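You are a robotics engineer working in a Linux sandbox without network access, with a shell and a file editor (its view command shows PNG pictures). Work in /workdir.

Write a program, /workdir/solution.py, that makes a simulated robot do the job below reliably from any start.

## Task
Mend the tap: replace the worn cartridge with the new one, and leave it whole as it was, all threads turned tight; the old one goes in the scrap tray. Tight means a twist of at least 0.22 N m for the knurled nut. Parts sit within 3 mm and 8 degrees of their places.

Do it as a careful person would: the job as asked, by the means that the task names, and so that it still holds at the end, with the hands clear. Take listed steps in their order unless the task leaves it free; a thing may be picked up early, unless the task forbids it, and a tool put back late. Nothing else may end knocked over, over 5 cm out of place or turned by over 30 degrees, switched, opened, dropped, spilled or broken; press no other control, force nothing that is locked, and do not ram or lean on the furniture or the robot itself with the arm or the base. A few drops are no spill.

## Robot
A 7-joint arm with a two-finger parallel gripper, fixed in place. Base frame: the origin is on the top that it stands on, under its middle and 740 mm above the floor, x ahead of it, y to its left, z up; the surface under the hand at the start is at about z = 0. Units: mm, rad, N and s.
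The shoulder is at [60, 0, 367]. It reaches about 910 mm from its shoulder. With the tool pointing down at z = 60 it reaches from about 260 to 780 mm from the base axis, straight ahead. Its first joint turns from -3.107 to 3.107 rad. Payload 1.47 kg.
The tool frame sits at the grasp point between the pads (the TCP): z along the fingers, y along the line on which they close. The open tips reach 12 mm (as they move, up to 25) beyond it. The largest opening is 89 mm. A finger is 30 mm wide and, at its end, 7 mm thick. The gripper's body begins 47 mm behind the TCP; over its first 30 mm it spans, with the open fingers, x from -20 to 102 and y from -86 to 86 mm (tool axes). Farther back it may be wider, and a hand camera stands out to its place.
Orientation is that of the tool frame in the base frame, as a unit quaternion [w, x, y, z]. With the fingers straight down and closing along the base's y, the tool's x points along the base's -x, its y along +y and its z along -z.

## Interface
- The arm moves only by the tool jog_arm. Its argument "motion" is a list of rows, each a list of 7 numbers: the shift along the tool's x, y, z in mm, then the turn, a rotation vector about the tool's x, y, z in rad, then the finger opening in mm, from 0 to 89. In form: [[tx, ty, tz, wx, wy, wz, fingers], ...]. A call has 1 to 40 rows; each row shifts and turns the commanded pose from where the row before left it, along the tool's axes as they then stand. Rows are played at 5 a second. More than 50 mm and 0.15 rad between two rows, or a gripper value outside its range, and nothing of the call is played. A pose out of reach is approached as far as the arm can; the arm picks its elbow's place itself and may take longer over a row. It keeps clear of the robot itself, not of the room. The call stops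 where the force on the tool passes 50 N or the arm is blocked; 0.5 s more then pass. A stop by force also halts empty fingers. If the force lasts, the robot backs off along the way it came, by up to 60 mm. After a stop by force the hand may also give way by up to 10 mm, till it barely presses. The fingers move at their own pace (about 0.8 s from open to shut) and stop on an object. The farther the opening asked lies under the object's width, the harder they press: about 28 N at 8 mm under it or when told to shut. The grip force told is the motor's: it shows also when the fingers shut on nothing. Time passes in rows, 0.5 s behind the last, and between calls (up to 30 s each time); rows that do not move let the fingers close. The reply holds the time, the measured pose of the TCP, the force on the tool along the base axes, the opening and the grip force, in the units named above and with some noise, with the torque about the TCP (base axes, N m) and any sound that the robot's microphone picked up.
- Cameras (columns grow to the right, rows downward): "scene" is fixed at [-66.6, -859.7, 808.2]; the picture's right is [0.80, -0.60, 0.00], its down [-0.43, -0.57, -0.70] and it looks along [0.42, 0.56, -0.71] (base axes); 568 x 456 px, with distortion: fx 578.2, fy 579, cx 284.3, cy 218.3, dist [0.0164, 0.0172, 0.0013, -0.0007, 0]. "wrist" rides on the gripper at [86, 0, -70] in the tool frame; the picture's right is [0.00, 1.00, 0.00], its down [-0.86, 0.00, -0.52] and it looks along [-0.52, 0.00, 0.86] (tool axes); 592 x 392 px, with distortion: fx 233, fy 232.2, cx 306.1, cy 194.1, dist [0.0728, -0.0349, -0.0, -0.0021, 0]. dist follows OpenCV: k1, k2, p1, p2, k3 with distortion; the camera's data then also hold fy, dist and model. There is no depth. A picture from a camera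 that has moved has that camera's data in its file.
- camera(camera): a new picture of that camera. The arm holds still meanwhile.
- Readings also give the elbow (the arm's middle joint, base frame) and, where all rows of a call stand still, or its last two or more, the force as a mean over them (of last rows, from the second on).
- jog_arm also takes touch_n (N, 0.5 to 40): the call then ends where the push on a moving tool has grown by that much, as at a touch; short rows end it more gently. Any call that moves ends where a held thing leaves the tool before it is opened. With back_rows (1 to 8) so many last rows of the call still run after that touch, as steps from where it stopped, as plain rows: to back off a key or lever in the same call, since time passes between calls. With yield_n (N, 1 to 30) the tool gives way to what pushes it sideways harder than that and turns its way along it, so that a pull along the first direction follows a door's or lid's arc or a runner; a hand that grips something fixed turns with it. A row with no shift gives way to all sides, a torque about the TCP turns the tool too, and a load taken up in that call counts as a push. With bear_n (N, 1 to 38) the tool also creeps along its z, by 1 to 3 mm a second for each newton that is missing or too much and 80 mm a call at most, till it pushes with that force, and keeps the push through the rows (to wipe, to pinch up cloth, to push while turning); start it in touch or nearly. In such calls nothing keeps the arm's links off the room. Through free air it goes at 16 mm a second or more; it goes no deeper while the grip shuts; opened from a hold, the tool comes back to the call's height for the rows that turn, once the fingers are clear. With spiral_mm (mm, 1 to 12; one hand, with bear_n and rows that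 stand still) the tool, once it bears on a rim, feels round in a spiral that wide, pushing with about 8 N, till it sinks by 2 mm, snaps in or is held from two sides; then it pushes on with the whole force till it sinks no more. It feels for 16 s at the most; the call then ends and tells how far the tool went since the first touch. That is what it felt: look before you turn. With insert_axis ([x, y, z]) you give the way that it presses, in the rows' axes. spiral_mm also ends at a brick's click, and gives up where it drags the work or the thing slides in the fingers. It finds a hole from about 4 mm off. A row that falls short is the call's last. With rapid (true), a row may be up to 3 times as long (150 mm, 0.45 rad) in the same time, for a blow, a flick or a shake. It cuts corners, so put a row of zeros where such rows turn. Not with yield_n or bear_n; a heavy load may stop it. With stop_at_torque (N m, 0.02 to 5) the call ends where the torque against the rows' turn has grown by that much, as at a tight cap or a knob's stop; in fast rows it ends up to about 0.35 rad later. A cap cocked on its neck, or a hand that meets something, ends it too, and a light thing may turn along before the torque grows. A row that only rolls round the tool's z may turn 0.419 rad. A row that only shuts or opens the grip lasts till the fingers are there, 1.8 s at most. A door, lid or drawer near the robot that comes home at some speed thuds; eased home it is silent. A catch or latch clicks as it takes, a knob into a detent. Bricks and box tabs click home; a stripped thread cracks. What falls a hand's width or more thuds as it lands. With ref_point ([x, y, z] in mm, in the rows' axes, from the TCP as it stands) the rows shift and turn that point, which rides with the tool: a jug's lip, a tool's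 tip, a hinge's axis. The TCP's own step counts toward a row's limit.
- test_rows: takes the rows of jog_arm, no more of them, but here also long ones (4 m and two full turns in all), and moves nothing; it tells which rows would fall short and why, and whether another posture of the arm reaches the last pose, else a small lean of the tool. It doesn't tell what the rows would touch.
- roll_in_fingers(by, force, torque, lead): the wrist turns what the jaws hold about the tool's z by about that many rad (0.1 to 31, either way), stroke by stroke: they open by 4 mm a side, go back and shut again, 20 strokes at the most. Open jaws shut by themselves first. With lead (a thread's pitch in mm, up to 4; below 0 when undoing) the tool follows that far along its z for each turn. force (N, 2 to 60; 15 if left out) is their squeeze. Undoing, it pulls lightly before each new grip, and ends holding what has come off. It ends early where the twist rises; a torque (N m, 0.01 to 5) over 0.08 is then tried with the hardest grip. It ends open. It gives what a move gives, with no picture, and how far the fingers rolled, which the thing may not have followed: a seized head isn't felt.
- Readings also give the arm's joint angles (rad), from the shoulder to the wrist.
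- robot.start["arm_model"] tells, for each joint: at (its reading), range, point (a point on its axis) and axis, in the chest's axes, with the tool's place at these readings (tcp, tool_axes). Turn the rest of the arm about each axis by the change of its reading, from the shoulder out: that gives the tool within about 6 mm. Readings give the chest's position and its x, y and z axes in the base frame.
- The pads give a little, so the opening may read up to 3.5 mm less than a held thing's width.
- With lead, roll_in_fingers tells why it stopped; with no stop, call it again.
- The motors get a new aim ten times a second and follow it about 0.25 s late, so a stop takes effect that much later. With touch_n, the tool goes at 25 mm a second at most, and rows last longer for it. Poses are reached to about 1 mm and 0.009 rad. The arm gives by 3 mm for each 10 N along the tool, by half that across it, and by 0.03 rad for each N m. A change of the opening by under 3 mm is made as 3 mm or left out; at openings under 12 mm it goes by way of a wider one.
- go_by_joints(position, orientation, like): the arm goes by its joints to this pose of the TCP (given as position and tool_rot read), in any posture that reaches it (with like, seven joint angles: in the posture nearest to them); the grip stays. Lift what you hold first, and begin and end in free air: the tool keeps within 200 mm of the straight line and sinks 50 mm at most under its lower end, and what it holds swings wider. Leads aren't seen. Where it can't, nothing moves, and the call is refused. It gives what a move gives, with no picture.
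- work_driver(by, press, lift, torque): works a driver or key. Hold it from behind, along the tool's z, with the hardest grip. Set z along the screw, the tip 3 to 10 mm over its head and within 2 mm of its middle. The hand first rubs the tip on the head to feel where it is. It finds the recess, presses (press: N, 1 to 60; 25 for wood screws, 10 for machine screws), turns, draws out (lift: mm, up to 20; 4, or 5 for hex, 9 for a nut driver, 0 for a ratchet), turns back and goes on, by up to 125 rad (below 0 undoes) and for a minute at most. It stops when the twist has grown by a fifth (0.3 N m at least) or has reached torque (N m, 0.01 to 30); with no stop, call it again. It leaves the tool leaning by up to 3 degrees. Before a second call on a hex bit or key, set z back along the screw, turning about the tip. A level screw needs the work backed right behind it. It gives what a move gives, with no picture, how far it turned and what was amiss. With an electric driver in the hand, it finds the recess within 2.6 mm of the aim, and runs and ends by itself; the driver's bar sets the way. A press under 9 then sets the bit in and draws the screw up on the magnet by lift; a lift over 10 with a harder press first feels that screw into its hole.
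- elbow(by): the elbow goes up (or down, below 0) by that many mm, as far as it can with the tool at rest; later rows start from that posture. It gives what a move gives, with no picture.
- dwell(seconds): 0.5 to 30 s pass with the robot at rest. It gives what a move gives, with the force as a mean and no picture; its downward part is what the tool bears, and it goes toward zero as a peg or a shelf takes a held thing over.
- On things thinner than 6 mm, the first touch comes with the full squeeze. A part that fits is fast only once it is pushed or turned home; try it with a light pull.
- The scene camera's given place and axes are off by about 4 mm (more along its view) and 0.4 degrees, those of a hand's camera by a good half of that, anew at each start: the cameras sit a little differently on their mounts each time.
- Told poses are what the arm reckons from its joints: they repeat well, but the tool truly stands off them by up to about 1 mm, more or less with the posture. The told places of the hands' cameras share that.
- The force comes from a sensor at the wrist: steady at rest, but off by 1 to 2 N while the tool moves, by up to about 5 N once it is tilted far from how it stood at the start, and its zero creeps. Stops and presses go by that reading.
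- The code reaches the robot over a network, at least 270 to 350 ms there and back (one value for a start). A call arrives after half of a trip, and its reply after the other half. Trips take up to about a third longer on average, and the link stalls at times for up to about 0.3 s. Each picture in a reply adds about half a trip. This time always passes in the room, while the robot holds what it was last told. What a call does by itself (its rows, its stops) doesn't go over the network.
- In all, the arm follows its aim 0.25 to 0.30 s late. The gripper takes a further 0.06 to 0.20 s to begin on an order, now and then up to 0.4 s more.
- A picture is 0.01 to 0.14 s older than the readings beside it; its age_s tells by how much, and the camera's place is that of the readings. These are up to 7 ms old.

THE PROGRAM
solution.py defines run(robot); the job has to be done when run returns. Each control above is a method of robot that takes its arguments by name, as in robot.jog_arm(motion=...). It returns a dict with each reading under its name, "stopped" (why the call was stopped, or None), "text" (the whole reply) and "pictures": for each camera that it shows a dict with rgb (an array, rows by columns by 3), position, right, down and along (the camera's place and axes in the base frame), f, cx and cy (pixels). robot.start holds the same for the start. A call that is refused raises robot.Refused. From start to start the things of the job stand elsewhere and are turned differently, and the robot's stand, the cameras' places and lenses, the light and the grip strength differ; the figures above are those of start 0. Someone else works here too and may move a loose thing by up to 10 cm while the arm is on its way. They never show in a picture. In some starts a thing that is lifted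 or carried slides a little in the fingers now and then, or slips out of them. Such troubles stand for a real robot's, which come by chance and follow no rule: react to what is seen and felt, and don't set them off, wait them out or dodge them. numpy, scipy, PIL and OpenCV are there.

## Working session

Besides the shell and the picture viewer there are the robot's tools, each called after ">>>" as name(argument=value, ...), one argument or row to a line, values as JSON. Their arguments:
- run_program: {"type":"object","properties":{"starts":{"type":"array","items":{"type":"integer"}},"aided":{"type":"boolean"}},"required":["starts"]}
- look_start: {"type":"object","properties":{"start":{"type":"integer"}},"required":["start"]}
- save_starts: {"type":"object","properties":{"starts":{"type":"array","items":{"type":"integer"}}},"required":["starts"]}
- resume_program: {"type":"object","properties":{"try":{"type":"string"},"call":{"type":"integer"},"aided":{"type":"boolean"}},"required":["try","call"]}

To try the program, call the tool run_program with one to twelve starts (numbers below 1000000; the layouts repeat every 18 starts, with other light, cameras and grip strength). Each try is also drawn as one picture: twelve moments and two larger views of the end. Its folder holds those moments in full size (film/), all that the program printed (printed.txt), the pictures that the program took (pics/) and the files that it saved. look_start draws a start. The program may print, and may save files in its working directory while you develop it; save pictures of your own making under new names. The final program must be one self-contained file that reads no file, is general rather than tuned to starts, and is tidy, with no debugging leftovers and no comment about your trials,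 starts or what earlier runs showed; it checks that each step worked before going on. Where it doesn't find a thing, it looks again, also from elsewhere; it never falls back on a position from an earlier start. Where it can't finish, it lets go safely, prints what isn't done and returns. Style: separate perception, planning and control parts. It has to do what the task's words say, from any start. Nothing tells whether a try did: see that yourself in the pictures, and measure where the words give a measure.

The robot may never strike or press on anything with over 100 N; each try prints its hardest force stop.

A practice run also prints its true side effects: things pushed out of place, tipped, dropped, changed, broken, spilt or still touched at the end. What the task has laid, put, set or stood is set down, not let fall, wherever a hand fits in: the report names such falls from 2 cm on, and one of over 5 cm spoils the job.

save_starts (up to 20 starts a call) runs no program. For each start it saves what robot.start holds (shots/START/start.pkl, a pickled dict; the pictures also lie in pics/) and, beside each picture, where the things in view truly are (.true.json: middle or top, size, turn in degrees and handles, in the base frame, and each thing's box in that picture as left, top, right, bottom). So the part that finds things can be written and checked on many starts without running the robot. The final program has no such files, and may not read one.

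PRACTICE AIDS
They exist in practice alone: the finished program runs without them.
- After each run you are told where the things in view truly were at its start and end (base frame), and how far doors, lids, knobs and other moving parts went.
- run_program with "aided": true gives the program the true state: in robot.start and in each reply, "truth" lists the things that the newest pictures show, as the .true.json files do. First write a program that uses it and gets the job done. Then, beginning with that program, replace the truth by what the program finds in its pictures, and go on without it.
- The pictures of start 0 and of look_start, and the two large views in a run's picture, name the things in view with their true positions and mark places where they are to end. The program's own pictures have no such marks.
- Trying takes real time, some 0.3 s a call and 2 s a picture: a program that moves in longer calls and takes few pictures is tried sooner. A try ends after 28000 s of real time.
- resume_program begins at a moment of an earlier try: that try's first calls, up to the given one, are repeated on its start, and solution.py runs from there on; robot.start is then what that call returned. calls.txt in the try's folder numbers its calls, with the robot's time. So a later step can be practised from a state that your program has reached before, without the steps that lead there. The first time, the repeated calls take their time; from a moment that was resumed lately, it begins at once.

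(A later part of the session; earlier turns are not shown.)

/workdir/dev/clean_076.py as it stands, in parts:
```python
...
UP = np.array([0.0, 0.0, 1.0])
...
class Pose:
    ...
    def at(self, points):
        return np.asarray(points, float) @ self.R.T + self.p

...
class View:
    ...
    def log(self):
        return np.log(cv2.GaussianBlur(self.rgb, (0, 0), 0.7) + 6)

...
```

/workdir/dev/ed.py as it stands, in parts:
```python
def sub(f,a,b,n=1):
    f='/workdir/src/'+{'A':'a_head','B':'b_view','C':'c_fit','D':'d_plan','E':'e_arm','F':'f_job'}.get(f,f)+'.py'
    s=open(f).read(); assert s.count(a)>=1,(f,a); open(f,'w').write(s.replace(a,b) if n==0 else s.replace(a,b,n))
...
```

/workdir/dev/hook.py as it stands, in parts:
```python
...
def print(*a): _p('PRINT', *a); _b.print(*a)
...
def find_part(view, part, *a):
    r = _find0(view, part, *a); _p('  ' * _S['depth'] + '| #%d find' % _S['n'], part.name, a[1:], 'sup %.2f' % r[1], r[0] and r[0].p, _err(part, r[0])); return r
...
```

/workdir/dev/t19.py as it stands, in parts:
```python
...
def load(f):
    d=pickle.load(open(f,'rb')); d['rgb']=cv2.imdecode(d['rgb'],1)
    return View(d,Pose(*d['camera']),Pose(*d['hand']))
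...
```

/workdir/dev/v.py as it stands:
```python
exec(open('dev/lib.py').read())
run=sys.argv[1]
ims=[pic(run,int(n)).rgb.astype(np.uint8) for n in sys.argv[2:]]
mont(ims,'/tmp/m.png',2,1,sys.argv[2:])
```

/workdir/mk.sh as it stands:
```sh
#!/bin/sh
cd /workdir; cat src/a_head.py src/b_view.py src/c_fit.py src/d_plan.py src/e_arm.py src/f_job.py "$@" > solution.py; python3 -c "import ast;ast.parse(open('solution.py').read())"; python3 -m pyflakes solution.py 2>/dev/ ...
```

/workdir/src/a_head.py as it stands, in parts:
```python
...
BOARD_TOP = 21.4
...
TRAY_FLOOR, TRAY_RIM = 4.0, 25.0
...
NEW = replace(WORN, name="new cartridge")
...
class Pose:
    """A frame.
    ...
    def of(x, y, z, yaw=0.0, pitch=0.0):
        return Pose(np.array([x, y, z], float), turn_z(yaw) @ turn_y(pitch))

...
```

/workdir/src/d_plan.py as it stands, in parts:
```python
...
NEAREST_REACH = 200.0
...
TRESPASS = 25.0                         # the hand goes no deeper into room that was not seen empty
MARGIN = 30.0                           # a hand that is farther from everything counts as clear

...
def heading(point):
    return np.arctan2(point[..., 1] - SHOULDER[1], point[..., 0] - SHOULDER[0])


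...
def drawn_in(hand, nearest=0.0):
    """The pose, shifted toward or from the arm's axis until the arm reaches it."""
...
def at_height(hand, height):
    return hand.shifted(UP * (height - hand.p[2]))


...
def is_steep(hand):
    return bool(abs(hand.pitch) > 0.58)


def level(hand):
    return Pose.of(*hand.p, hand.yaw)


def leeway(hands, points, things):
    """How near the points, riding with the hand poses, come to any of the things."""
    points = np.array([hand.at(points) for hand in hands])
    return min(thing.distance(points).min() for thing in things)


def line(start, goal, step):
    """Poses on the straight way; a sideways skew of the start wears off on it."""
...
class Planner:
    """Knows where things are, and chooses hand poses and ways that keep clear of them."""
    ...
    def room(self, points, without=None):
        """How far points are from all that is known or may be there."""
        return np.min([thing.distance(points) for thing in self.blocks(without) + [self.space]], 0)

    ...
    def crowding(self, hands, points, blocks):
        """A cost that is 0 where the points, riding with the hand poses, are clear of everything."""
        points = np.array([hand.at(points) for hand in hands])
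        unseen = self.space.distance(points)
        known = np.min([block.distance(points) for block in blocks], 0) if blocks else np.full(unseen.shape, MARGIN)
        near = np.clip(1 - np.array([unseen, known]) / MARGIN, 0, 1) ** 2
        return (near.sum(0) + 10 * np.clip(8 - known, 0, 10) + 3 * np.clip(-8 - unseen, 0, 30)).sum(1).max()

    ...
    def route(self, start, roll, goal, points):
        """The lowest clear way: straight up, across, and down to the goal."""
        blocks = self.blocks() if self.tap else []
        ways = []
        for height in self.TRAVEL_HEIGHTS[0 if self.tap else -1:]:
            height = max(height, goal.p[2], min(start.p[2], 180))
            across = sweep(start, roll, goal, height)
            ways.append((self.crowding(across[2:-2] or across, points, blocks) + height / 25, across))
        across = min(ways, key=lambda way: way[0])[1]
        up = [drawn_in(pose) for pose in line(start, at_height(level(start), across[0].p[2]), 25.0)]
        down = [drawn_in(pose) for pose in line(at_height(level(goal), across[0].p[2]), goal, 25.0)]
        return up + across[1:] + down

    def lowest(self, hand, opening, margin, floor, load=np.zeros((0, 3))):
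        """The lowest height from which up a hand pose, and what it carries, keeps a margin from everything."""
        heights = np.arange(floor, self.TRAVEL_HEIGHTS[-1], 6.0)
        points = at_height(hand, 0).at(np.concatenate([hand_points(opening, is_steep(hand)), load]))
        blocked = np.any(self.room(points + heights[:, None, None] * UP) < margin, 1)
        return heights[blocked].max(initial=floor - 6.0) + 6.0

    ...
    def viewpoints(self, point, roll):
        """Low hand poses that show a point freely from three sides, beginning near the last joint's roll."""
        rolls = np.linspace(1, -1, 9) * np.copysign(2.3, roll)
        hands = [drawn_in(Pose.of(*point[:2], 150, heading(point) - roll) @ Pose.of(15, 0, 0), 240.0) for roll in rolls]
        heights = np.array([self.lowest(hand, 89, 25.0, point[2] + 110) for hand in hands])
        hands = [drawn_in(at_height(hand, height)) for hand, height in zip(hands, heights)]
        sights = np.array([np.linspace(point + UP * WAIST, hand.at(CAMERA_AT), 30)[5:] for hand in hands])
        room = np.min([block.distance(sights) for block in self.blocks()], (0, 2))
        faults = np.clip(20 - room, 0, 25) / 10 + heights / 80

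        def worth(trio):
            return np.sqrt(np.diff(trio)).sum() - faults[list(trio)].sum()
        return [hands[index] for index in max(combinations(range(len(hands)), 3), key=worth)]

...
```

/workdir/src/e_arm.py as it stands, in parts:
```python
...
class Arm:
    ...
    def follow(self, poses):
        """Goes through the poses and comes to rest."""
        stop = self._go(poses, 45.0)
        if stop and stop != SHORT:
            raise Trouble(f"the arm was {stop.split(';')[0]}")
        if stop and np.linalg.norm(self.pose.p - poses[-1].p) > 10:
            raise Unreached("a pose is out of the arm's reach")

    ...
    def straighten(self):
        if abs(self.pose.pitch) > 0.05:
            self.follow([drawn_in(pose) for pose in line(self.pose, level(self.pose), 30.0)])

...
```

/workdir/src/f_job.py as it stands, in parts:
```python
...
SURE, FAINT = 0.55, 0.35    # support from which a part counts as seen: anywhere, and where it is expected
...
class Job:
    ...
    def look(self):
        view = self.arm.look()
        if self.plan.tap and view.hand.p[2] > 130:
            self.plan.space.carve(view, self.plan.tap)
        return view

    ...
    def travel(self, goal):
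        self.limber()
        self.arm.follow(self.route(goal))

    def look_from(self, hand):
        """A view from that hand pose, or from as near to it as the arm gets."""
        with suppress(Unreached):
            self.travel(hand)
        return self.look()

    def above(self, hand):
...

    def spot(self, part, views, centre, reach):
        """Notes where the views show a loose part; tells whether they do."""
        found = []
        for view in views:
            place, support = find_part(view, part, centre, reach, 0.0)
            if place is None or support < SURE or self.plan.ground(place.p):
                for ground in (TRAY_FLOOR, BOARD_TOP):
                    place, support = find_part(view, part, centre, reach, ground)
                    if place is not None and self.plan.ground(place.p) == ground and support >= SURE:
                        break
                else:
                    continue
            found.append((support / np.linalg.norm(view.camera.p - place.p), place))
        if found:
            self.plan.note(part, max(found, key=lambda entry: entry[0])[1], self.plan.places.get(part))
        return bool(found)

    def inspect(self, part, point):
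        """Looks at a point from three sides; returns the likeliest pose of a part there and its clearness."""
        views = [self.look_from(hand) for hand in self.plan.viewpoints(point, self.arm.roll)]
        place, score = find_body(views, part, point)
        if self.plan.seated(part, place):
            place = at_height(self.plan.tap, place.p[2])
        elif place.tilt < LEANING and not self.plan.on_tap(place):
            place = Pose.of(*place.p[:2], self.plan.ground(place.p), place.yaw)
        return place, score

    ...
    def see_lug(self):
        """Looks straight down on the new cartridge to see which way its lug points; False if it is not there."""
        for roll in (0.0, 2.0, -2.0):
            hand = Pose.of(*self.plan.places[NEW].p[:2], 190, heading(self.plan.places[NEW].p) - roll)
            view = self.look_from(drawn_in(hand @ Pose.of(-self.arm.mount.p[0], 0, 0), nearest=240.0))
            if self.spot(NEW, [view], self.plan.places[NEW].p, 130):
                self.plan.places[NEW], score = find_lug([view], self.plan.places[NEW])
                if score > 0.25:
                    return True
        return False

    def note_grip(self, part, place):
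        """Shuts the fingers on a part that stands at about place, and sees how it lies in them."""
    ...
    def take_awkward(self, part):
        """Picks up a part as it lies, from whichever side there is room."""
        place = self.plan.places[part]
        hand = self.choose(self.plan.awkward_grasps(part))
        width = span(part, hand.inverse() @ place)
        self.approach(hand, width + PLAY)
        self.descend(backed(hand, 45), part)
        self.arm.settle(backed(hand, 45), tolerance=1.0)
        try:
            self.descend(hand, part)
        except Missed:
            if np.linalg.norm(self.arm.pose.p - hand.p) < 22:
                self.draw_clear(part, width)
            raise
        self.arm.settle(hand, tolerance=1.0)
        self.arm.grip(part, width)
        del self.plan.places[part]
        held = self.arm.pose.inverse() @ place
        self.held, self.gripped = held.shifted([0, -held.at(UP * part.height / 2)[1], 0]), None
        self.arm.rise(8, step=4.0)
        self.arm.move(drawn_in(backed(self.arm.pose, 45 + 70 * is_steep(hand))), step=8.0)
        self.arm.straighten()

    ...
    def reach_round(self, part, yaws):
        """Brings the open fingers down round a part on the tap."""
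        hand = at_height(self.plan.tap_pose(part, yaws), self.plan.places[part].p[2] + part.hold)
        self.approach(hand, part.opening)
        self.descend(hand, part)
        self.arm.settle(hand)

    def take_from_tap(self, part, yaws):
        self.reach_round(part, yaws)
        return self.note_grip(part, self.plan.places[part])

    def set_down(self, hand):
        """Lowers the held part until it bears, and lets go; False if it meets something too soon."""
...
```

```bash
cd /workdir; cp -r src /tmp/src_079; cat dev/ed.py; python3 - <<'E'
exec(open('/workdir/dev/ed.py').read())
sub('F','''    def spot(self, part, views, centre, reach):
        """Notes where the views show a loose part; tells whether they do."""
        found = []
        for view in views:
            place, support = find_part(view, part, centre, reach, 0.0)
            if place is None or support < SURE or self.plan.ground(place.p):
                for ground in (TRAY_FLOOR, BOARD_TOP):
                    place, support = find_part(view, part, centre, reach, ground)
                    if place is not None and self.plan.ground(place.p) == ground and support >= SURE:
                        break
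                else:
                    continue
            found.append((support / np.linalg.norm(view.camera.p - place.p), place))
''','''    def spot(self, part, views, centre, reach, least=SURE):
        """Notes where the views show a loose part; tells whether they do."""
        found = []
        for view in views:
            for ground in (0.0, TRAY_FLOOR, BOARD_TOP):
                place, support = find_part(view, part, centre, reach, ground)
                if support >= least and self.plan.ground(place.p) == ground:
                    found.append((support / np.linalg.norm(view.camera.p - place.p), place))
                    break
''')
sub('F','''            hand = Pose.of(*self.plan.places[NEW].p[:2], 190, heading(self.plan.places[NEW].p) - roll)
            view = self.look_from(drawn_in(hand @ Pose.of(-self.arm.mount.p[0], 0, 0), nearest=240.0))
            if self.spot(NEW, [view], self.plan.places[NEW].p, 130):
''','''            last = self.plan.places[NEW].p
            hand = Pose.of(*last[:2], 190, heading(last) - roll) @ Pose.of(-self.arm.mount.p[0], 0, 0)
            view = self.look_from(drawn_in(hand, nearest=240.0))
            if self.spot(NEW, [view], last, 130) or self.spot(NEW, [view], last, 10, FAINT):
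''')
sub('F','''        """A view from that hand pose, or from as near to it as the arm gets."""
        with suppress(Unreached):
            self.travel(hand)
        return self.look()
''','''        """A view from that hand pose, or from as near to it as the arm gets and there is room."""
        height = self.plan.lowest(hand, 89, 15.0, hand.p[2]) if self.plan.tap else hand.p[2]
        if height <= max(hand.p[2], TALL):
            with suppress(Unreached):
                self.travel(drawn_in(at_height(hand, height)))
        return self.look()
''')
sub('F','''        views = [self.look_from(hand) for hand in self.plan.viewpoints(point, self.arm.roll)]
        place, score''','''        views = [self.look_from(hand) for hand in self.plan.viewpoints(point, self.arm.roll)]
        if not views:
            return None, 0.0
        place, score''')
sub('F','''            if np.linalg.norm(self.arm.pose.p - hand.p) < 22:''','''            if np.linalg.norm(self.arm.pose.p - hand.p) < 22 and not is_steep(hand):''')
sub('D','''MARGIN = 30.0  ''','''TALL = 280.0                            # what is taller may stand out of the map of the room
MARGIN = 30.0  ''')
sub('D','''        """Low hand poses that show a point freely from three sides, beginning near the last joint's roll."""''',
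'''        """Low hand poses that show a point from three sides, if there is room; the first is near the present roll."""''')
sub('D','''        return [hands[index] for index in max(combinations(range(len(hands)), 3), key=worth)]''',
'''        trios = combinations(np.nonzero(heights <= TALL)[0], 3)
        return [hands[index] for index in max(trios, key=worth, default=())]''')
sub('D','''            ways.append((self.crowding(across[2:-2] or across, points, blocks) + height / 25, across))
''','''            middle = across[2:-2] or across
            grazes = leeway(middle, points, [self.space]) < 5
            ways.append((self.crowding(middle, points, blocks) + 20 * grazes + height / 25, across))
''')
sub('E','''            self.follow([drawn_in(pose) for pose in line(self.pose, level(self.pose), 30.0)])''',
'''            upright = drawn_in(level(self.pose), NEAREST_REACH + 15)
            self.follow([drawn_in(pose) for pose in line(self.pose, upright, 30.0)])''')
E
./mk.sh dev/hook.py; awk 'length>120' src/*.py
```

```text
def sub(f,a,b,n=1):
    f='/workdir/src/'+{'A':'a_head','B':'b_view','C':'c_fit','D':'d_plan','E':'e_arm','F':'f_job'}.get(f,f)+'.py'
    s=open(f).read(); assert s.count(a)>=1,(f,a); open(f,'w').write(s.replace(a,b) if n==0 else s.replace(a,b,n))
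def cut(f,a,b,new):
    """replace from the text a up to (not including) the text b"""
    f='/workdir/src/'+{'A':'a_head','B':'b_view','C':'c_fit','D':'d_plan','E':'e_arm','F':'f_job'}.get(f,f)+'.py'
    s=open(f).read(); i=s.index(a); j=s.index(b,i+1) if b else len(s); open(f,'w').write(s[:i]+new+s[j:])
```

```bash
cd /workdir; cat src/[a-f]_*.py > /tmp/sol.py; cd /tmp; python3 - <<'E'
from sol import *
p=Planner(); p.tap=Pose.of(400,0,0)
print(p.lowest(Pose.of(400,0,345),89,15.,345.), p.lowest(Pose.of(400,0,200),89,15.,200.), p.viewpoints(np.array([400,100,0.]),0.))
E
```

```text
345.0 326.0 []
```

>>> run_program(
  starts=[347,348,349,350,351,352,353,354,355,356,357,358],
  aided=true,
)

```text
start 347: the program ran to its end; ended at 721 s after 234 calls; force stops 0; side effects: none; picture: runs/080_start347/film.png
truly, at the start (base frame, mm): new cartridge middle [117.0, -524.0, 33.0], turned 123.0 degrees; dome cover middle [325.0, -500.0, 104.0], turned -90.0 degrees; tap handle middle [298.0, -500.0, 138.0], turned -90.0 degrees; scrap top [286.0, -171.0, 4.0], turned -87.0 degrees; tap leaflet middle [550.0, -388.0, 133.0], turned -74.0 degrees; scrap tray middle [286.0, -171.0, 13.0], turned -87.0 degrees
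truly, at the end (base frame, mm): dome cover middle [325.0, -500.0, 104.0], turned -91.0 degrees; tap handle middle [298.0, -499.0, 138.0], turned -91.0 degrees; worn cartridge middle [278.0, -179.0, 37.0], turned -90.0 degrees; scrap top [286.0, -171.0, 4.0], turned -87.0 degrees; tap leaflet middle [550.0, -388.0, 133.0], turned -74.0 degrees; scrap tray middle [286.0, -171.0, 13.0], turned -87.0 degrees
The tap is mended.
t 721.0 looks 57 cpu 74

start 348: the program ran to its end; ended at 943 s after 327 calls; force stops 0; side effects: none; picture: runs/080_start348/film.png
truly, at the start (base frame, mm): new cartridge middle [405.0, -6.0, 33.0], turned -123.0 degrees; dome cover middle [325.0, 200.0, 104.0], turned -90.0 degrees; tap handle middle [298.0, 200.0, 138.0], turned -90.0 degrees; scrap top [290.0, 452.0, 4.0], turned -51.0 degrees; tap leaflet middle [486.0, 315.0, 133.0], turned -89.0 degrees; tool box lid middle [599.0, -250.0, 167.0], turned to -0.0 degrees (shut 0.0, open 105.0)
truly, at the end (base frame, mm): dome cover middle [325.0, 200.0, 104.0], turned -90.0 degrees; tap handle middle [298.0, 200.0, 138.0], turned -90.0 degrees; worn cartridge middle [281.0, 463.0, 37.0], turned -110.0 degrees; scrap top [290.0, 452.0, 4.0], turned -51.0 degrees; tap leaflet middle [486.0, 315.0, 133.0], turned -89.0 degrees; scrap tray middle [290.0, 452.0, 13.0], turned -51.0 degrees
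truly, parts that move: tool box lid turns from 0 (shut) to 105 (open) degrees: -0 at the start, -0 to -0 on the way, -0 at the end
The tap is mended.
t 943.2 looks 81 cpu 108

start 349: the program ran to its end; ended at 736 s after 256 calls; force stops 0; side effects: none; picture: runs/080_start349/film.png
truly, at the start (base frame, mm): new cartridge middle [425.0, 54.0, 33.0], turned 172.0 degrees; dome cover middle [442.0, -18.0, 104.0], turned -135.0 degrees; tap handle middle [423.0, 2.0, 138.0], turned -135.0 degrees; scrap top [545.0, 247.0, 4.0], turned -134.0 degrees; tap leaflet middle [749.0, 41.0, 133.0], turned -137.0 degrees; scrap tray middle [545.0, 247.0, 13.0], turned -134.0 degrees
truly, at the end (base frame, mm): dome cover middle [442.0, -18.0, 104.0], turned -135.0 degrees; tap handle middle [423.0, 2.0, 138.0], turned -135.0 degrees; worn cartridge middle [531.0, 228.0, 37.0], turned -126.0 degrees; scrap top [545.0, 247.0, 4.0], turned -134.0 degrees; tap leaflet middle [749.0, 41.0, 133.0], turned -137.0 degrees; scrap tray middle [545.0, 247.0, 13.0], turned -134.0 degrees
The tap is mended.
t 735.4 looks 58 cpu 71

start 350: the program ran to its end; ended at 748 s after 241 calls; force stops 0; side effects: none; picture: runs/080_start350/film.png
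truly, at the start (base frame, mm): new cartridge middle [706.0, 92.0, 33.0], turned -73.0 degrees; dome cover middle [550.0, 275.0, 104.0], turned 0.0 degrees; tap handle middle [550.0, 248.0, 138.0], turned 0.0 degrees; scrap top [297.0, 328.0, 4.0], turned 9.0 degrees; tap leaflet middle [404.0, 532.0, 133.0], turned 2.0 degrees; scrap tray middle [297.0, 328.0, 13.0], turned 9.0 degrees
truly, at the end (base frame, mm): dome cover middle [550.0, 275.0, 104.0], turned -1.0 degrees; tap handle middle [550.0, 248.0, 138.0], turned 0.0 degrees; worn cartridge middle [274.0, 318.0, 37.0], turned -114.0 degrees; scrap top [297.0, 328.0, 4.0], turned 9.0 degrees; tap leaflet middle [404.0, 532.0, 133.0], turned 2.0 degrees; scrap tray middle [297.0, 328.0, 13.0], turned 9.0 degrees
The tap is mended.
t 747.9 looks 57 cpu 77

start 351: the program ran to its end; ended at 751 s after 252 calls; force stops 0; side effects: none; picture: runs/080_start351/film.png
truly, at the start (base frame, mm): new cartridge middle [377.0, -91.0, 33.0], turned -75.0 degrees; dome cover middle [301.0, -18.0, 104.0], turned -135.0 degrees; tap handle middle [281.0, 2.0, 138.0], turned -135.0 degrees; scrap top [382.0, 246.0, 4.0], turned -147.0 degrees; tap leaflet middle [636.0, 108.0, 133.0], turned -130.0 degrees; scrap tray middle [382.0, 246.0, 13.0], turned -147.0 degrees
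truly, at the end (base frame, mm): dome cover middle [301.0, -18.0, 104.0], turned -135.0 degrees; tap handle middle [281.0, 2.0, 138.0], turned -135.0 degrees; worn cartridge middle [378.0, 244.0, 37.0], turned -101.0 degrees; scrap top [382.0, 246.0, 4.0], turned -147.0 degrees; scrap tray middle [382.0, 246.0, 13.0], turned -147.0 degrees; tap leaflet middle [636.0, 108.0, 133.0], turned -130.0 degrees
truly, parts that move: tool box lid turns from 0 (shut) to 105 (open) degrees: -0 at the start, -0 to -0 on the way, -0 at the end
The tap is mended.
t 750.3 looks 57 cpu 77

start 352: the program ran to its end; ended at 900 s after 321 calls; force stops 0; side effects: none; picture: runs/080_start352/film.png
truly, at the start (base frame, mm): new cartridge middle [433.0, 123.0, 33.0], turned 1.0 degrees; dome cover middle [442.0, -18.0, 104.0], turned -135.0 degrees; tap handle middle [423.0, 2.0, 138.0], turned -135.0 degrees; scrap top [618.0, 232.0, 4.0], turned -154.0 degrees
truly, at the end (base frame, mm): new cartridge middle [520.0, -140.0, 33.0], turned -160.0 degrees; knurled nut middle [422.0, 240.0, 8.0], turned 25.0 degrees; dome cover middle [302.0, 181.0, 14.0], turned -135.0 degrees; tap handle middle [314.0, 72.0, 16.0], turned -76.0 degrees; worn cartridge middle [615.0, 231.0, 37.0], turned -47.0 degrees; scrap top [618.0, 232.0, 4.0], turned -154.0 degrees; tap leaflet middle [761.0, 31.0, 133.0], turned -137.0 degrees; tool box lid middle [318.0, -530.0, 167.0], turned to -0.0 degrees (shut 0.0, open 105.0)
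truly, parts that move: tool box lid turns from 0 (shut) to 105 (open) degrees: -0 at the start, -0 to -0 on the way, -0 at the end
Mishap: the new cartridge has shifted in the fingers.
Mishap: the new cartridge does not go onto the tap.
Mishap: the new cartridge has shifted in the fingers.
Mishap: the new cartridge does not go onto the tap.
Mishap: the new cartridge has shifted in the fingers.
Gave up fitting the new cartridge: the new cartridge has shifted in the fingers.
Not done: fitting the new cartridge; tightening the nut; pressing on the dome cover; pressing on the handle.
t 899.9 looks 81 cpu 111

start 353: the program ran to its end; ended at 709 s after 255 calls; force stops 0; side effects: none; picture: runs/080_start353/film.png
truly, at the start (base frame, mm): new cartridge middle [578.0, -9.0, 33.0], turned 134.0 degrees; dome cover middle [583.0, 195.0, 104.0], turned -135.0 degrees; tap handle middle [564.0, 214.0, 138.0], turned -135.0 degrees; scrap top [632.0, 419.0, 4.0], turned -146.0 degrees
truly, at the end (base frame, mm): dome cover middle [583.0, 195.0, 104.0], turned -136.0 degrees; tap handle middle [564.0, 213.0, 138.0], turned -134.0 degrees; worn cartridge middle [597.0, 412.0, 37.0], turned -116.0 degrees; scrap top [632.0, 419.0, 4.0], turned -146.0 degrees; scrap tray middle [632.0, 419.0, 13.0], turned -146.0 degrees; tap leaflet middle [983.0, 259.0, 133.0], turned -144.0 degrees
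truly, parts that move: tool box lid turns from 0 (shut) to 105 (open) degrees: -0 at the start, -0 to -0 on the way, -0 at the end
The tap is mended.
t 708.9 looks 58 cpu 63

start 354: the program ran to its end; ended at 745 s after 246 calls; force stops 0; side effects: none; picture: runs/080_start354/film.png
truly, at the start (base frame, mm): new cartridge middle [153.0, -348.0, 33.0], turned 54.0 degrees; dome cover middle [200.0, -225.0, 104.0], turned 180.0 degrees; tap handle middle [200.0, -198.0, 138.0], turned 180.0 degrees; scrap top [511.0, -171.0, 4.0], turned 147.0 degrees; tap leaflet middle [437.0, -421.0, 133.0], turned -169.0 degrees
truly, at the end (base frame, mm): dome cover middle [200.0, -225.0, 104.0], turned -180.0 degrees; tap handle middle [200.0, -198.0, 138.0], turned 180.0 degrees; worn cartridge middle [514.0, -178.0, 37.0], turned -4.0 degrees; scrap top [511.0, -171.0, 4.0], turned 147.0 degrees; tap leaflet middle [437.0, -421.0, 133.0], turned -169.0 degrees; scrap tray middle [511.0, -171.0, 13.0], turned 147.0 degrees
truly, parts that move: tool box lid turns from 0 (shut) to 105 (open) degrees: -0 at the start, -0 to -0 on the way, -0 at the end
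The tap is mended.
t 744.7 looks 57 cpu 77

start 355: the program ran to its end; ended at 788 s after 272 calls; force stops 0; side effects: none; picture: runs/080_start355/film.png
truly, at the start (base frame, mm): new cartridge middle [350.0, 50.0, 33.0], turned 148.0 degrees; dome cover middle [407.0, -53.0, 104.0], turned -135.0 degrees; tap handle middle [387.0, -34.0, 138.0], turned -135.0 degrees; scrap top [557.0, 192.0, 4.0], turned -121.0 degrees; scrap tray middle [557.0, 192.0, 13.0], turned -121.0 degrees
truly, at the end (base frame, mm): dome cover middle [407.0, -53.0, 104.0], turned -128.0 degrees; tap handle middle [387.0, -34.0, 138.0], turned -134.0 degrees; worn cartridge middle [559.0, 186.0, 37.0], turned -154.0 degrees; scrap top [557.0, 192.0, 4.0], turned -121.0 degrees; tap leaflet middle [672.0, -69.0, 133.0], turned -120.0 degrees; scrap tray middle [557.0, 192.0, 13.0], turned -121.0 degrees
truly, parts that move: tool box lid turns from 0 (shut) to 105 (open) degrees: -0 at the start, -0 to -0 on the way, -0 at the end
Mishap: the knurled nut slipped out of the fingers.
The tap is mended.
t 787.5 looks 60 cpu 71

start 356: the program ran to its end; ended at 700 s after 238 calls; force stops 0; side effects: none; picture: runs/080_start356/film.png
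truly, at the start (base frame, mm): new cartridge middle [278.0, -158.0, 33.0], turned 60.0 degrees; dome cover middle [442.0, -18.0, 104.0], turned -135.0 degrees; tap handle middle [423.0, 2.0, 138.0], turned -135.0 degrees; scrap top [680.0, 165.0, 4.0], turned -119.0 degrees
truly, at the end (base frame, mm): dome cover middle [442.0, -18.0, 104.0], turned -136.0 degrees; tap handle middle [423.0, 2.0, 138.0], turned -135.0 degrees; worn cartridge middle [663.0, 168.0, 37.0], turned 16.0 degrees; scrap top [680.0, 165.0, 4.0], turned -119.0 degrees; tap leaflet middle [794.0, -3.0, 133.0], turned -131.0 degrees; scrap tray middle [680.0, 165.0, 13.0], turned -119.0 degrees
truly, parts that move: tool box lid turns from 0 (shut) to 105 (open) degrees: -0 at the start, -0 to -0 on the way, -0 at the end
The tap is mended.
t 700.0 looks 58 cpu 72

start 357: the program ran to its end; ended at 855 s after 303 calls; force stops 0; side effects: none; picture: runs/080_start357/film.png
truly, at the start (base frame, mm): new cartridge middle [177.0, 298.0, 33.0], turned 72.0 degrees; dome cover middle [325.0, 500.0, 104.0], turned -90.0 degrees; tap handle middle [298.0, 500.0, 138.0], turned -90.0 degrees; scrap top [219.0, 761.0, 4.0], turned -90.0 degrees
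truly, at the end (base frame, mm): dome cover middle [325.0, 500.0, 104.0], turned -89.0 degrees; tap handle middle [298.0, 500.0, 138.0], turned -91.0 degrees; worn cartridge middle [212.0, 726.0, 37.0], turned -87.0 degrees; scrap top [219.0, 761.0, 4.0], turned -90.0 degrees; scrap tray middle [219.0, 761.0, 13.0], turned -90.0 degrees; tap leaflet middle [528.0, 814.0, 133.0], turned -74.0 degrees
Mishap: the knurled nut slipped out of the fingers.
The tap is mended.
t 854.7 looks 70 cpu 84

start 358: the program ran to its end; ended at 738 s after 242 calls; force stops 0; side effects: none; picture: runs/080_start358/film.png
truly, at the start (base frame, mm): new cartridge middle [210.0, -112.0, 33.0], turned -170.0 degrees; dome cover middle [442.0, -18.0, 104.0], turned -135.0 degrees; tap handle middle [423.0, 2.0, 138.0], turned -135.0 degrees; scrap top [657.0, 234.0, 4.0], turned -133.0 degrees; tap leaflet middle [728.0, -12.0, 133.0], turned -124.0 degrees
truly, at the end (base frame, mm): dome cover middle [442.0, -18.0, 104.0], turned -135.0 degrees; tap handle middle [423.0, 2.0, 138.0], turned -136.0 degrees; worn cartridge middle [632.0, 219.0, 37.0], turned -27.0 degrees; scrap top [657.0, 234.0, 4.0], turned -133.0 degrees; tap leaflet middle [728.0, -12.0, 133.0], turned -124.0 degrees; scrap tray middle [657.0, 234.0, 13.0], turned -133.0 degrees
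truly, parts that move: tool box lid turns from 0 (shut) to 105 (open) degrees: -0 at the start, -0 to -0 on the way, -0 at the end
The tap is mended.
t 737.3 looks 58 cpu 70
```

```bash
cd /workdir; n=$(grep -n "fit_cartridge" runs/080_start352/log.txt | head -1 | cut -d: -f1); sed -n "$n,\$p" runs/080_start352/log.txt | grep -v "travel\|choose\|approach\|^ *->\|way " | cut -c1-170 | sed 's/^ *//' | head -110
```

```text
fit_cartridge t=369
put_on t=369 new cartridge
take_loose t=369 new cartridge
see_lug t=369
spot t=380 new cartridge   130
| #24 find new cartridge (130, 0.0) sup 0.82 [431.5 126.   -0. ] err [-1.   1.9 -0. ] 89deg tilt 0
| #24 lug 1.01 err [-1.   1.9 -0. ] 1deg tilt 0
take_standing t=380 new cartridge
WOUND [-0.41, 0.122, 0.721, 2.522, -0.166, 0.541, -0.37] [142.9, 2.1, 652.9]
| #25 fit new cartridge sup 0.79 moved [-0.4 -2.1  0. ] tilt 0.0 err [-1.8  0.9 -0. ] 1deg tilt 0
| #26 fit new cartridge sup 0.79 moved [ 0.6 -0.3 -0. ] tilt 0.0 err [-1.6  0.3  0. ] 1deg tilt 0
| #27 fit new cartridge sup 0.82 moved [-0.  -0.1 -0. ] tilt 0.0 err [-1.7  0.3  0. ] 1deg tilt 0
note_grip t=394 new cartridge [431.6 123.5   0. ] y-88 p-0 r1.9
| #28 fit new cartridge sup 0.62 moved [0.3 0.  0. ] tilt 0.0 err [-1.4  0.   0. ] 1deg tilt 0
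| #28 fit new cartridge sup 0.63 moved [-0.1 -0.2 -0.3] tilt 0.0 err [-1.7 -0.  -0.3] 1deg tilt 0
held [ -0.7  -0.1 -62.2] y-135 p-0 r-0.8 gap 24.0
bring_over_tap t=401 new cartridge np.float64(2.3597038041374927)
check_hold t=410
| #29 slide new cartridge sup 0.71 moved [0.2 0.  0.2] tilt 0.1 err [-2.  -0.5  0.4] 1deg tilt 0
check_hold t=414
| #30 slide new cartridge sup 0.71 moved [ 0.3 -0.   0.5] tilt 0.5 err [-2.3 -0.1  0.4] 1deg tilt 0
sink t=414 new cartridge
| stop: stopped in row 13: TOUCH [441.9 -18.4 164.3] [-0.5  0.3  0.9] 24.0
check_hold t=419
| #31 slide new cartridge sup 0.59 moved [0.3 0.  0.4] tilt 0.5 err [-2.2 -0.1  0.2] 1deg tilt 1
feel_round t=419
| stop: stopped in row 6: TOUCH [443.  -20.8 162.6] [-0.9  0.3  1.6] 24.0
check_hold t=440
| #32 slide new cartridge sup 0.65 moved [3.1 0.2 2.5] tilt 4.1 err [1.  0.4 0.6] -1deg tilt 5
RAISED Trouble the new cartridge has shifted in the fingers
RAISED Trouble the new cartridge has shifted in the fingers
RAISED Trouble the new cartridge has shifted in the fingers
PRINT Mishap: the new cartridge has shifted in the fingers.
recover t=440 
lift_clear t=440
park t=444
set_down t=453 [ 519.6 -140.6   59.8] y-120 p3 r1.8
| stop: stopped in row 15: TOUCH [ 519.4 -140.6   60.8] [-0.3 -0.1  0.5] 24.0
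| stop: stopped in row 3: TOUCH [ 519.3 -140.6   60.8] [-0.6  0.   0.9] 24.0
check_hold t=461
| #34 slide new cartridge sup 0.50 moved [-0.5 -0.2 -1.3] tilt 0.2 err [-2.2 -0.7 -0.6] -1deg tilt 1
fit_cartridge t=467
put_on t=467 new cartridge
take_loose t=467 new cartridge
see_lug t=467
spot t=473 new cartridge   130
| #35 find new cartridge (130, 0.0) sup 0.70 [ 517.4 -141.2   -0. ] err [-2.  -0.4 -0. ] -106deg tilt 0
| #35 lug 1.06 err [-2.  -0.4 -0. ] 0deg tilt 0
take_standing t=473 new cartridge
| #36 fit new cartridge sup 0.60 moved [ 1.5  0.6 -0. ] tilt 0.0 err [-0.7 -0.8 -0. ] 0deg tilt 0
| #37 fit new cartridge sup 0.62 moved [0.1 0.9 0. ] tilt 0.0 err [-1.6 -0.9 -0. ] 0deg tilt 0
| #38 fit new cartridge sup 0.53 moved [ 0.3  0.2 -0. ] tilt 0.0 err [-1.9 -0.7 -0. ] 0deg tilt 0
note_grip t=490 new cartridge [ 519.2 -139.5   -0. ] y106 p0 r-2.1
| #39 fit new cartridge sup 0.41 moved [-0.2  0.2 -0. ] tilt 0.0 err [-2.1 -0.8 -0. ] 0deg tilt 0
| #39 fit new cartridge sup 0.44 moved [-0.   0.2 -0.4] tilt 0.0 err [-2.3 -0.9 -0.4] 0deg tilt 0
held [  0.2  -0.6 -61.5] y-150 p-0 r-0.5 gap 23.7
bring_over_tap t=496 new cartridge np.float64(2.3597038041374927)
check_hold t=501
| #40 slide new cartridge sup 0.72 moved [0.2 0.4 0.6] tilt 0.4 err [-2.1 -0.8  0.5] -0deg tilt 0
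check_hold t=504
| #41 slide new cartridge sup 0.56 moved [-0.   0.3  0.4] tilt 0.3 err [-2.3 -0.   0.3] -1deg tilt 0
sink t=512 new cartridge
| stop: stopped in row 13: TOUCH [440.5 -18.2 163.4] [-0.4  0.4  0.8] 23.7
check_hold t=515
| #42 slide new cartridge sup 0.56 moved [0.4 0.6 0.5] tilt 0.3 err [-2.4  0.2  0.1] 0deg tilt 1
feel_round t=515
| stop: stopped in row 6: TOUCH [442.  -19.6 160.5] [-0.4  0.2  1. ] 23.7
check_hold t=535
| #43 slide new cartridge sup 0.57 moved [0.4 0.2 3.7] tilt 0.5 err [-1.9 -0.2  0.3] -4deg tilt 2
feel_round t=535
| stop: stopped in row 5: TOUCH [441.6 -19.8 159. ] [-0.7 -0.4  1.4] 23.7
check_hold t=556
| #44 slide new cartridge sup 0.65 moved [-0.2  0.1  1.8] tilt 0.5 err [-1.  -0.9  0.6] -5deg tilt 2
RAISED Trouble the new cartridge does not go onto the tap
RAISED Trouble the new cartridge does not go onto the tap
RAISED Trouble the new cartridge does not go onto the tap
PRINT Mishap: the new cartridge does not go onto the tap.
recover t=556 
lift_clear t=556
park t=560
set_down t=570 [ 520.2 -139.7   56.1] y-104 p0 r1.5
| stop: stopped in row 15: TOUCH [ 520.5 -140.    57.4] [0.1 0.2 0.8] 23.7
| stop: stopped in row 3: TOUCH [ 520.8 -139.9   57.5] [-0.1  0.1  0.7] 23.7
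check_hold t=578
| #46 slide new cartridge sup 0.40 moved [ 0.1 -0.1 -0.4] tilt 0.5 err [-2.  -0.7  0.7] -5deg tilt 2
fit_cartridge t=582
put_on t=582 new cartridge
take_loose t=582 new cartridge
see_lug t=582
spot t=588 new cartridge   130
| #47 find new cartridge (130, 0.0) sup 0.60 [ 519.  -141.9    0. ] err [-1.6  0.1  0. ] -110deg tilt 0
| #47 lug 1.14 err [-1.6  0.1  0. ] 0deg tilt 0
take_standing t=588 new cartridge
| #48 fit new cartridge sup 0.63 moved [1.2 1.  0. ] tilt 0.0 err [-1.3 -0.9  0. ] 0deg tilt 0
| #49 fit new cartridge sup 0.66 moved [-0.   0.5  0. ] tilt 0.0 err [-1.7 -1.2  0. ] 0deg tilt 0
| #50 fit new cartridge sup 0.50 moved [0.5 0.7 0. ] tilt 0.0 err [-2.6 -1.   0. ] 0deg tilt 0
note_grip t=604 new cartridge [ 520.7 -139.6    0. ] y110 p0 r-2.2
| #51 fit new cartridge sup 0.53 moved [-0.3  0.  -0. ] tilt 0.0 err [-2.9 -0.2  0. ] 0deg tilt 0
| #51 fit new cartridge sup 0.51 moved [ 0.1  0.1 -0.4] tilt 0.0 err [-3.1 -0.2 -0.3] 0deg tilt 0
held [ -0.3  -0.2 -62.4] y-135 p0 r-0.8 gap 24.0
bring_over_tap t=610 new cartridge np.float64(2.3597038041374927)
check_hold t=615
| #52 slide new cartridge sup 0.65 moved [0.3 0.  0.4] tilt 0.5 err [-1.6 -0.6  0.8] -1deg tilt 0
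check_hold t=618
| #53 slide new cartridge sup 0.72 moved [ 0.4 -0.   0.6] tilt 0.3 err [-2.2 -0.9  0.3] -1deg tilt 0
sink t=622 new cartridge
| stop: stopped in row 12: TOUCH [441.7 -18.8 164.4] [-0.4  0.   0.6] 24.0
check_hold t=625
| #54 slide new cartridge sup 0.62 moved [0.7 0.  0.8] tilt 0.1 err [-2.1 -0.4  0.5] -1deg tilt 1
feel_round t=625
```

```bash
cd /workdir; n=$(grep -n "fit_cartridge" runs/080_start352/log.txt | head -1 | cut -d: -f1); head -$n runs/080_start352/log.txt | grep "#\|held\|pull_off\|unscrew\|scrap\|reach_round\|approach" | cut -c1-150 | sed 's/^ *//' | head -60; python3 dev/v.py 080_start352 10 28 30 31
```

```text
| #6 find new cartridge (420, 0.0) sup 0.79 [431.9 123.5  -0. ] err [-0.   1.5 -0. ] 89deg tilt 0
| #6 find new cartridge (420, 0.0) sup 0.90 [431.2 123.3  -0. ] err [ 0.4  2.1 -0. ] 89deg tilt 0
| #6 find new cartridge (420, 0.0) sup 0.73 [432.3 123.7   0. ] err [-0.1  1.1  0. ] 89deg tilt 0
| #6 find new cartridge (420, 0.0) sup 0.85 [431.7 124.4  -0. ] err [ 0.8  1.  -0. ] 89deg tilt 0
| #6 find new cartridge (420, 0.0) sup 0.79 [432.6 124.5   0. ] err [0.2 0.3 0. ] 89deg tilt 0
pull_off t=23 handle
reach_round t=23 handle 
approach t=23 [440.9 -18.7 151.5] y-45 p-0 r0.7 70.0
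| #7 fit handle sup 0.70 moved [-0.7  1.   0. ] tilt 0.0 err [-2.1  0.3 -0. ] -1deg tilt 1
| #7 fit handle sup 0.76 moved [-0.4  0.7  0.5] tilt 0.0 err [-1.7  0.4  0.5] -0deg tilt 1
held [  0.5  -0.  -29.4] y180 p0 r0.0 gap 39.7
| #8 find new cartridge (120, 0.0) sup 0.06 [429.  124.6  -0. ] err [-3.8  1.1 -0. ] 89deg tilt 0
| #8 find new cartridge (120, 4.0) sup 0.03 [427.5 123.7   4. ] err [-5.5  0.6  4. ] 89deg tilt 0
| #8 find new cartridge (120, 21.4) sup 0.01 [426.6 122.1  21.4] err [-6.8 -0.6 21.4] 89deg tilt 0
| #9 slide handle sup 0.64 moved [-0.5 -0.4 -0.4] tilt 0.3 err [-1.6  1.1 -0.1] -1deg tilt 0
pull_off t=77 dome cover
reach_round t=77 dome cover 
approach t=77 [441.9 -17.7 117. ] y45 p-0 r-0.8 80.0
| #10 fit dome cover sup 0.68 moved [0.5 0.9 0. ] tilt 0.0 err [-0.4  1.   0. ] 0deg tilt 0
| #10 fit dome cover sup 0.71 moved [ 0.4  0.8 -0.1] tilt 0.0 err [-0.4  1.  -0.1] 0deg tilt 0
held [ -1.9  -0.2 -26.5] y90 p0 r1.6 gap 52.5
| #10 fit dome cover sup 0.67 moved [0.5 0.8 0. ] tilt 0.0 err [-0.4  0.9  0. ] 0deg tilt 0
| #11 find new cartridge (120, 0.0) sup 0.10 [427.9 132.2  -0. ] err [ 1.9  9.  -0. ] 89deg tilt 0
| #11 find new cartridge (120, 4.0) sup 0.13 [426.8 135.    4. ] err [ 3.1 11.8  4. ] 89deg tilt 0
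| #11 find new cartridge (120, 21.4) sup 0.01 [415.2 153.   21.4] err [ 7.9 32.7 21.3] 89deg tilt 0
| #11 find handle (120, 0.0) sup 0.59 [338.6  78.7   0. ] err [-1.5  1.5  0. ] -3deg tilt 0
| #12 slide dome cover sup 0.79 moved [-0.1 -0.  -0.1] tilt 0.6 err [-1.6  1.  -0.5] -0deg tilt 0
unscrew t=126
reach_round t=126 knurled nut 
approach t=126 [440.6 -18.4 118.5] y0 p-0 r-0.1 72.0
| stop: it has come off its thread and is still held [442.  -17.4 128.1] [-0.4  0.  -0.2] 46.1
| #13 fit knurled nut sup 0.19 moved [ 0.  -0.   2.8] tilt 0.0 err [1.2 0.9 2.4] -161deg tilt 1
| #14 fit knurled nut sup 0.31 moved [ 0. -0. -0.] tilt 0.0 err [ 1.2 -0.5  2.4] -161deg tilt 1
| #14 fit knurled nut sup 0.51 moved [ 1.7 -0.5 -2. ] tilt 0.0 err [-0.5 -0.6  0.4] -161deg tilt 1
held [  0.8   0.2 -23.6] y-26 p1 r-2.7 gap 46.1
| #15 find new cartridge (120, 0.0) sup 0.84 [434.9 124.4  -0. ] err [-1.9 -0.5 -0. ] 89deg tilt 0
| #15 find handle (120, 0.0) sup 0.25 [453.1 127.    0. ] err [-90.9 -81.9   0.7] -144deg tilt 0
| #15 find handle (120, 4.0) sup 0.33 [424.2 126.5   4. ] err [-63.7 -72.1   4.5] -43deg tilt 0
| #15 find handle (120, 21.4) sup 0.36 [418.1 156.8  21.4] err [-48.  -98.9  21.7] 108deg tilt 0
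| #15 find dome cover (120, 0.0) sup 0.47 [303.9 179.8   0. ] err [-2.2  0.6  0. ] -135deg tilt 0
| #15 find dome cover (120, 4.0) sup 0.33 [410.  166.1   4. ] err [-107.1  -20.7    4.9] -135deg tilt 0
| #15 find dome cover (120, 21.4) sup 0.33 [400.9 181.3  21.4] err [-93.4 -32.1  22.1] -135deg tilt 0
| #16 slide knurled nut sup 0.72 moved [-1.9 -0.  -1.8] tilt 0.3 err [-2.9  0.3 -1. ] -160deg tilt 1
scrap t=292
reach_round t=292 worn cartridge 
approach t=292 [440.6 -18.4 134. ] y0 p-0 r-0.1 50.0
| #17 fit worn cartridge sup 0.33 moved [-0.9 -0.  -0. ] tilt 0.0 err [-2.1  0.2  0. ] 0deg tilt 0
| #17 fit worn cartridge sup 0.33 moved [ 0.3 -0.   1. ] tilt 0.0 err [-0.9  0.3  1. ] 0deg tilt 0
held [  0.2  -0.2 -61.8] y135 p0 r0.8 gap 24.0
| #19 slide worn cartridge sup 0.18 moved [ 0.  -0.6 -0.3] tilt 0.3 err [-1.4 -0.3  0.1] 0deg tilt 0
| #20 find worn cartridge (200, 0.0) sup 0.33 [508.   91.2   0. ] err [-153.9  -88.5   -4. ] 137deg tilt 0
| #20 strays [[608.0, 226.0]] TRUE [615.0, 231.0, 37.0]
| #21 body worn cartridge [607.7 226.3   0. ] sup 0.57 tilt 1 TRUE (0, array([0.5, 0.1, 1.9]))
```

View /tmp/m.png

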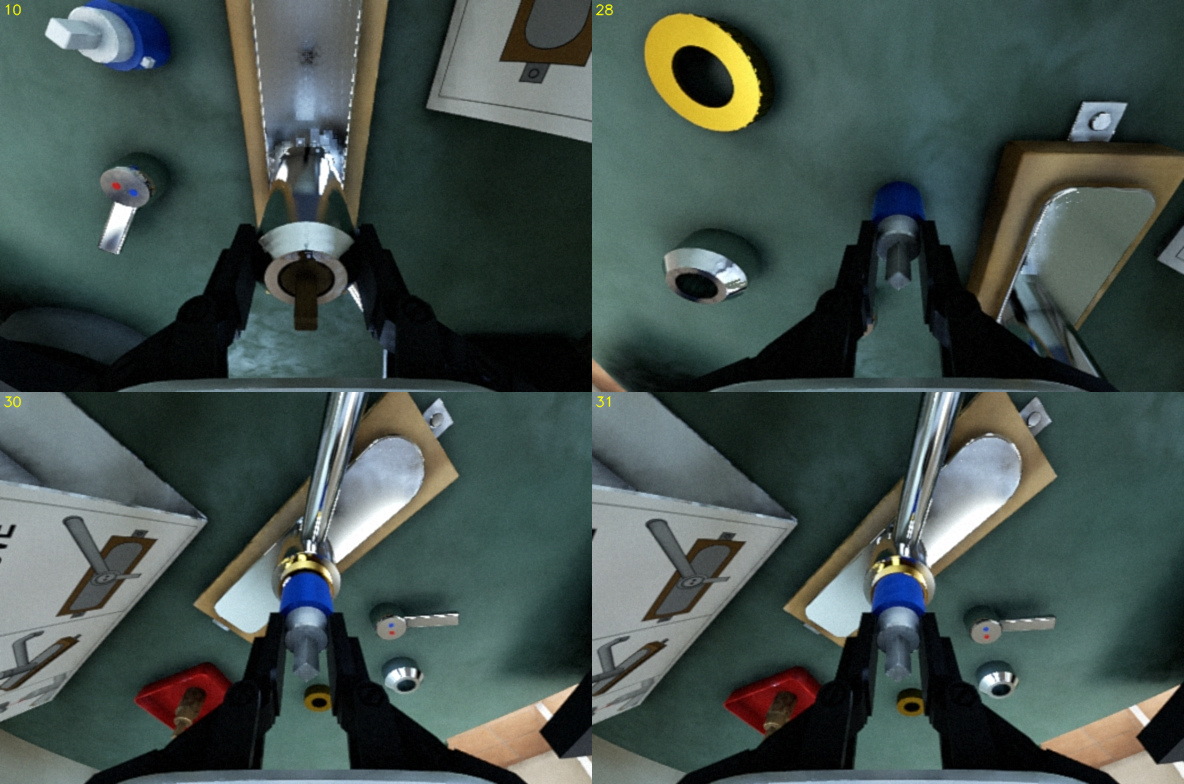

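```bash
cd /workdir; python3 - <<'E'
exec(open('/workdir/dev/ed.py').read())
sub('F','''        self.reach_round(part, yaws)
        return self.note_grip(part, self.plan.places[part])
''','''        self.reach_round(part, yaws)
        place = self.plan.places[part]
        return self.note_grip(part, Pose(self.plan.tap.at(UP * place.p[2]), place.R))
''')
E
cat > dev/acc.py <<'E'
"""accuracy of the tap estimate, the mount and the held cartridge in hook runs"""
import sys,re,glob,pickle,numpy as np
for pre in sys.argv[1:]:
  for d in sorted(glob.glob(f'/workdir/runs/{pre}_start*')):
    L=open(d+'/log.txt').read()
    i=L.find('sink t=',L.find('fit_cartridge')); 
    if i<0: continue
    e=re.findall(r'slide new cartridge.*?err \[(.*?)\]',L[:i])
    seg=L[i:L.find('swivel',i)]
    taps=[]
    for f in sorted(glob.glob(d+'/*.pkl'))[6:22]:
        p=pickle.load(open(f,'rb'))
        if p['tap'] is not None and (not taps or np.abs(p['tap'][0]-taps[-1]).max()>1e-6): taps.append(p['tap'][0])
    print(d[-12:], 'held err',e[-1] if e else None,'rounds',seg.count('feel_round t'),'wiggles',seg.count('wiggle t'),'taps',*[np.round(t[:2],1) for t in taps], 'all rounds',L.count('feel_round t'))
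E
python3 dev/acc.py 075 080; git -C /workdir log 2>/dev/null | head -1; grep -n "def take_from_tap" -A4 /tmp/src_070/f_job.py dev/clean_076.py
```

```text
075_start327 held err  0.1  0.3 -0.8 rounds 0 wiggles 0 taps [ 400.  -324.7] [ 399.9 -324.7] [ 400.  -324.9] all rounds 0
075_start328 held err -0.4  0.3  0.9 rounds 1 wiggles 0 taps [406.1  17.9] [406.1  17.8] [406.4  17.5] all rounds 1
075_start329 held err 0.9 0.6 0.2 rounds 0 wiggles 0 taps [ 324.7 -500.9] [ 324.7 -500.7] [ 324.9 -500.9] all rounds 0
075_start330 held err  0.7 -0.3  0.2 rounds 0 wiggles 0 taps [325.1 199.5] [325.1 199.7] [325.4 199.5] all rounds 0
075_start331 held err -1.  -0.  -1.3 rounds 0 wiggles 0 taps [441.9 -17.5] [441.9 -17.4] [441.9 -17.5] all rounds 0
075_start332 held err  0.2  0.3 -0.1 rounds 0 wiggles 0 taps [550.  275.5] [550.1 275.5] [550.  275.9] all rounds 0
075_start333 held err -0.8  0.6  0.7 rounds 0 wiggles 0 taps [300.5 -17.7] [300.5 -17.7] [300.5 -17.8] all rounds 0
075_start334 held err -0.7 -0.3 -1.  rounds 0 wiggles 0 taps [441.9 -17.4] [442.1 -17.3] [442.  -17.4] all rounds 0
075_start335 held err -0.8  0.5  0.4 rounds 0 wiggles 0 taps [583.2 194.2] [583.5 194.5] [583.1 194.3] all rounds 0
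075_start336 held err -0.2  0.5  0.3 rounds 0 wiggles 0 taps [ 199.5 -225.2] [ 199.6 -225.2] [ 199.5 -225.3] all rounds 0
075_start337 held err -1.4 -0.3 -0.8 rounds 0 wiggles 0 taps [406.1 -54.2] [406.4 -53.8] [405.9 -53.9] all rounds 0
075_start338 held err 0.5 0.  0.7 rounds 0 wiggles 0 taps [441.8 -17.7] [441.9 -17.7] [441.8 -17.6] all rounds 0
080_start347 held err -0.9  0.  -0.3 rounds 0 wiggles 0 taps [ 324.3 -500.7] [ 324.3 -500.6] [ 324.4 -500.7] all rounds 0
080_start348 held err -0.8 -0.  -0.1 rounds 0 wiggles 0 taps [325.3 199.9] [325.3 199.7] [325.1 199.9] all rounds 0
080_start349 held err -0.9 -0.8  0.1 rounds 0 wiggles 0 taps [441.8 -18.2] [441.8 -18.1] [441.7 -18.2] all rounds 0
080_start350 held err -0.1 -0.5  0.3 rounds 0 wiggles 0 taps [550.2 274.9] [550.  274.9] [550.2 275.2] all rounds 0
080_start351 held err 0.6 0.5 0.3 rounds 0 wiggles 0 taps [301.  -17.5] [301.1 -17.3] [301.  -17.6] all rounds 0
080_start352 held err -2.3 -0.1  0.4 rounds 8 wiggles 0 taps [440.9 -18.7] [441.9 -17.7] [440.6 -18.4] all rounds 8
080_start353 held err  0.5  0.6 -0.9 rounds 0 wiggles 0 taps [583.  194.8] [583.1 194.9] [583.2 194.5] all rounds 0
080_start354 held err -0.5  0.1 -0.7 rounds 0 wiggles 0 taps [ 200.6 -225. ] [ 200.5 -225. ] [ 200.6 -225.2] all rounds 0
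080_start355 held err -1.2 -0.6 -1.  rounds 0 wiggles 0 taps [406.6 -53.1] [406.8 -52.9] [406.7 -53.1] all rounds 0
080_start356 held err -0.2  0.2 -0.2 rounds 0 wiggles 0 taps [442.1 -17.8] [442.1 -17.9] [442.  -17.7] all rounds 0
080_start357 held err  0.7 -0.6 -0.3 rounds 0 wiggles 0 taps [324.9 499.7] [324.9 500. ] [325.  499.7] all rounds 0
080_start358 held err 0.5 0.3 0.2 rounds 0 wiggles 0 taps [442.  -17.5] [442.  -17.5] [442.1 -17.6] all rounds 0
/tmp/src_070/f_job.py:330:    def take_from_tap(self, part, yaws):
/tmp/src_070/f_job.py-331-        self.reach_round(part, yaws)
/tmp/src_070/f_job.py-332-        return self.note_grip(part, self.plan.places[part])
/tmp/src_070/f_job.py-333-
/tmp/src_070/f_job.py-334-    def set_down(self, hand):
--
dev/clean_076.py:1806:    def take_from_tap(self, part, yaws):
dev/clean_076.py-1807-        self.reach_round(part, yaws)
dev/clean_076.py-1808-        return self.note_grip(part, self.plan.places[part])
dev/clean_076.py-1809-
dev/clean_076.py-1810-    def set_down(self, hand):
```

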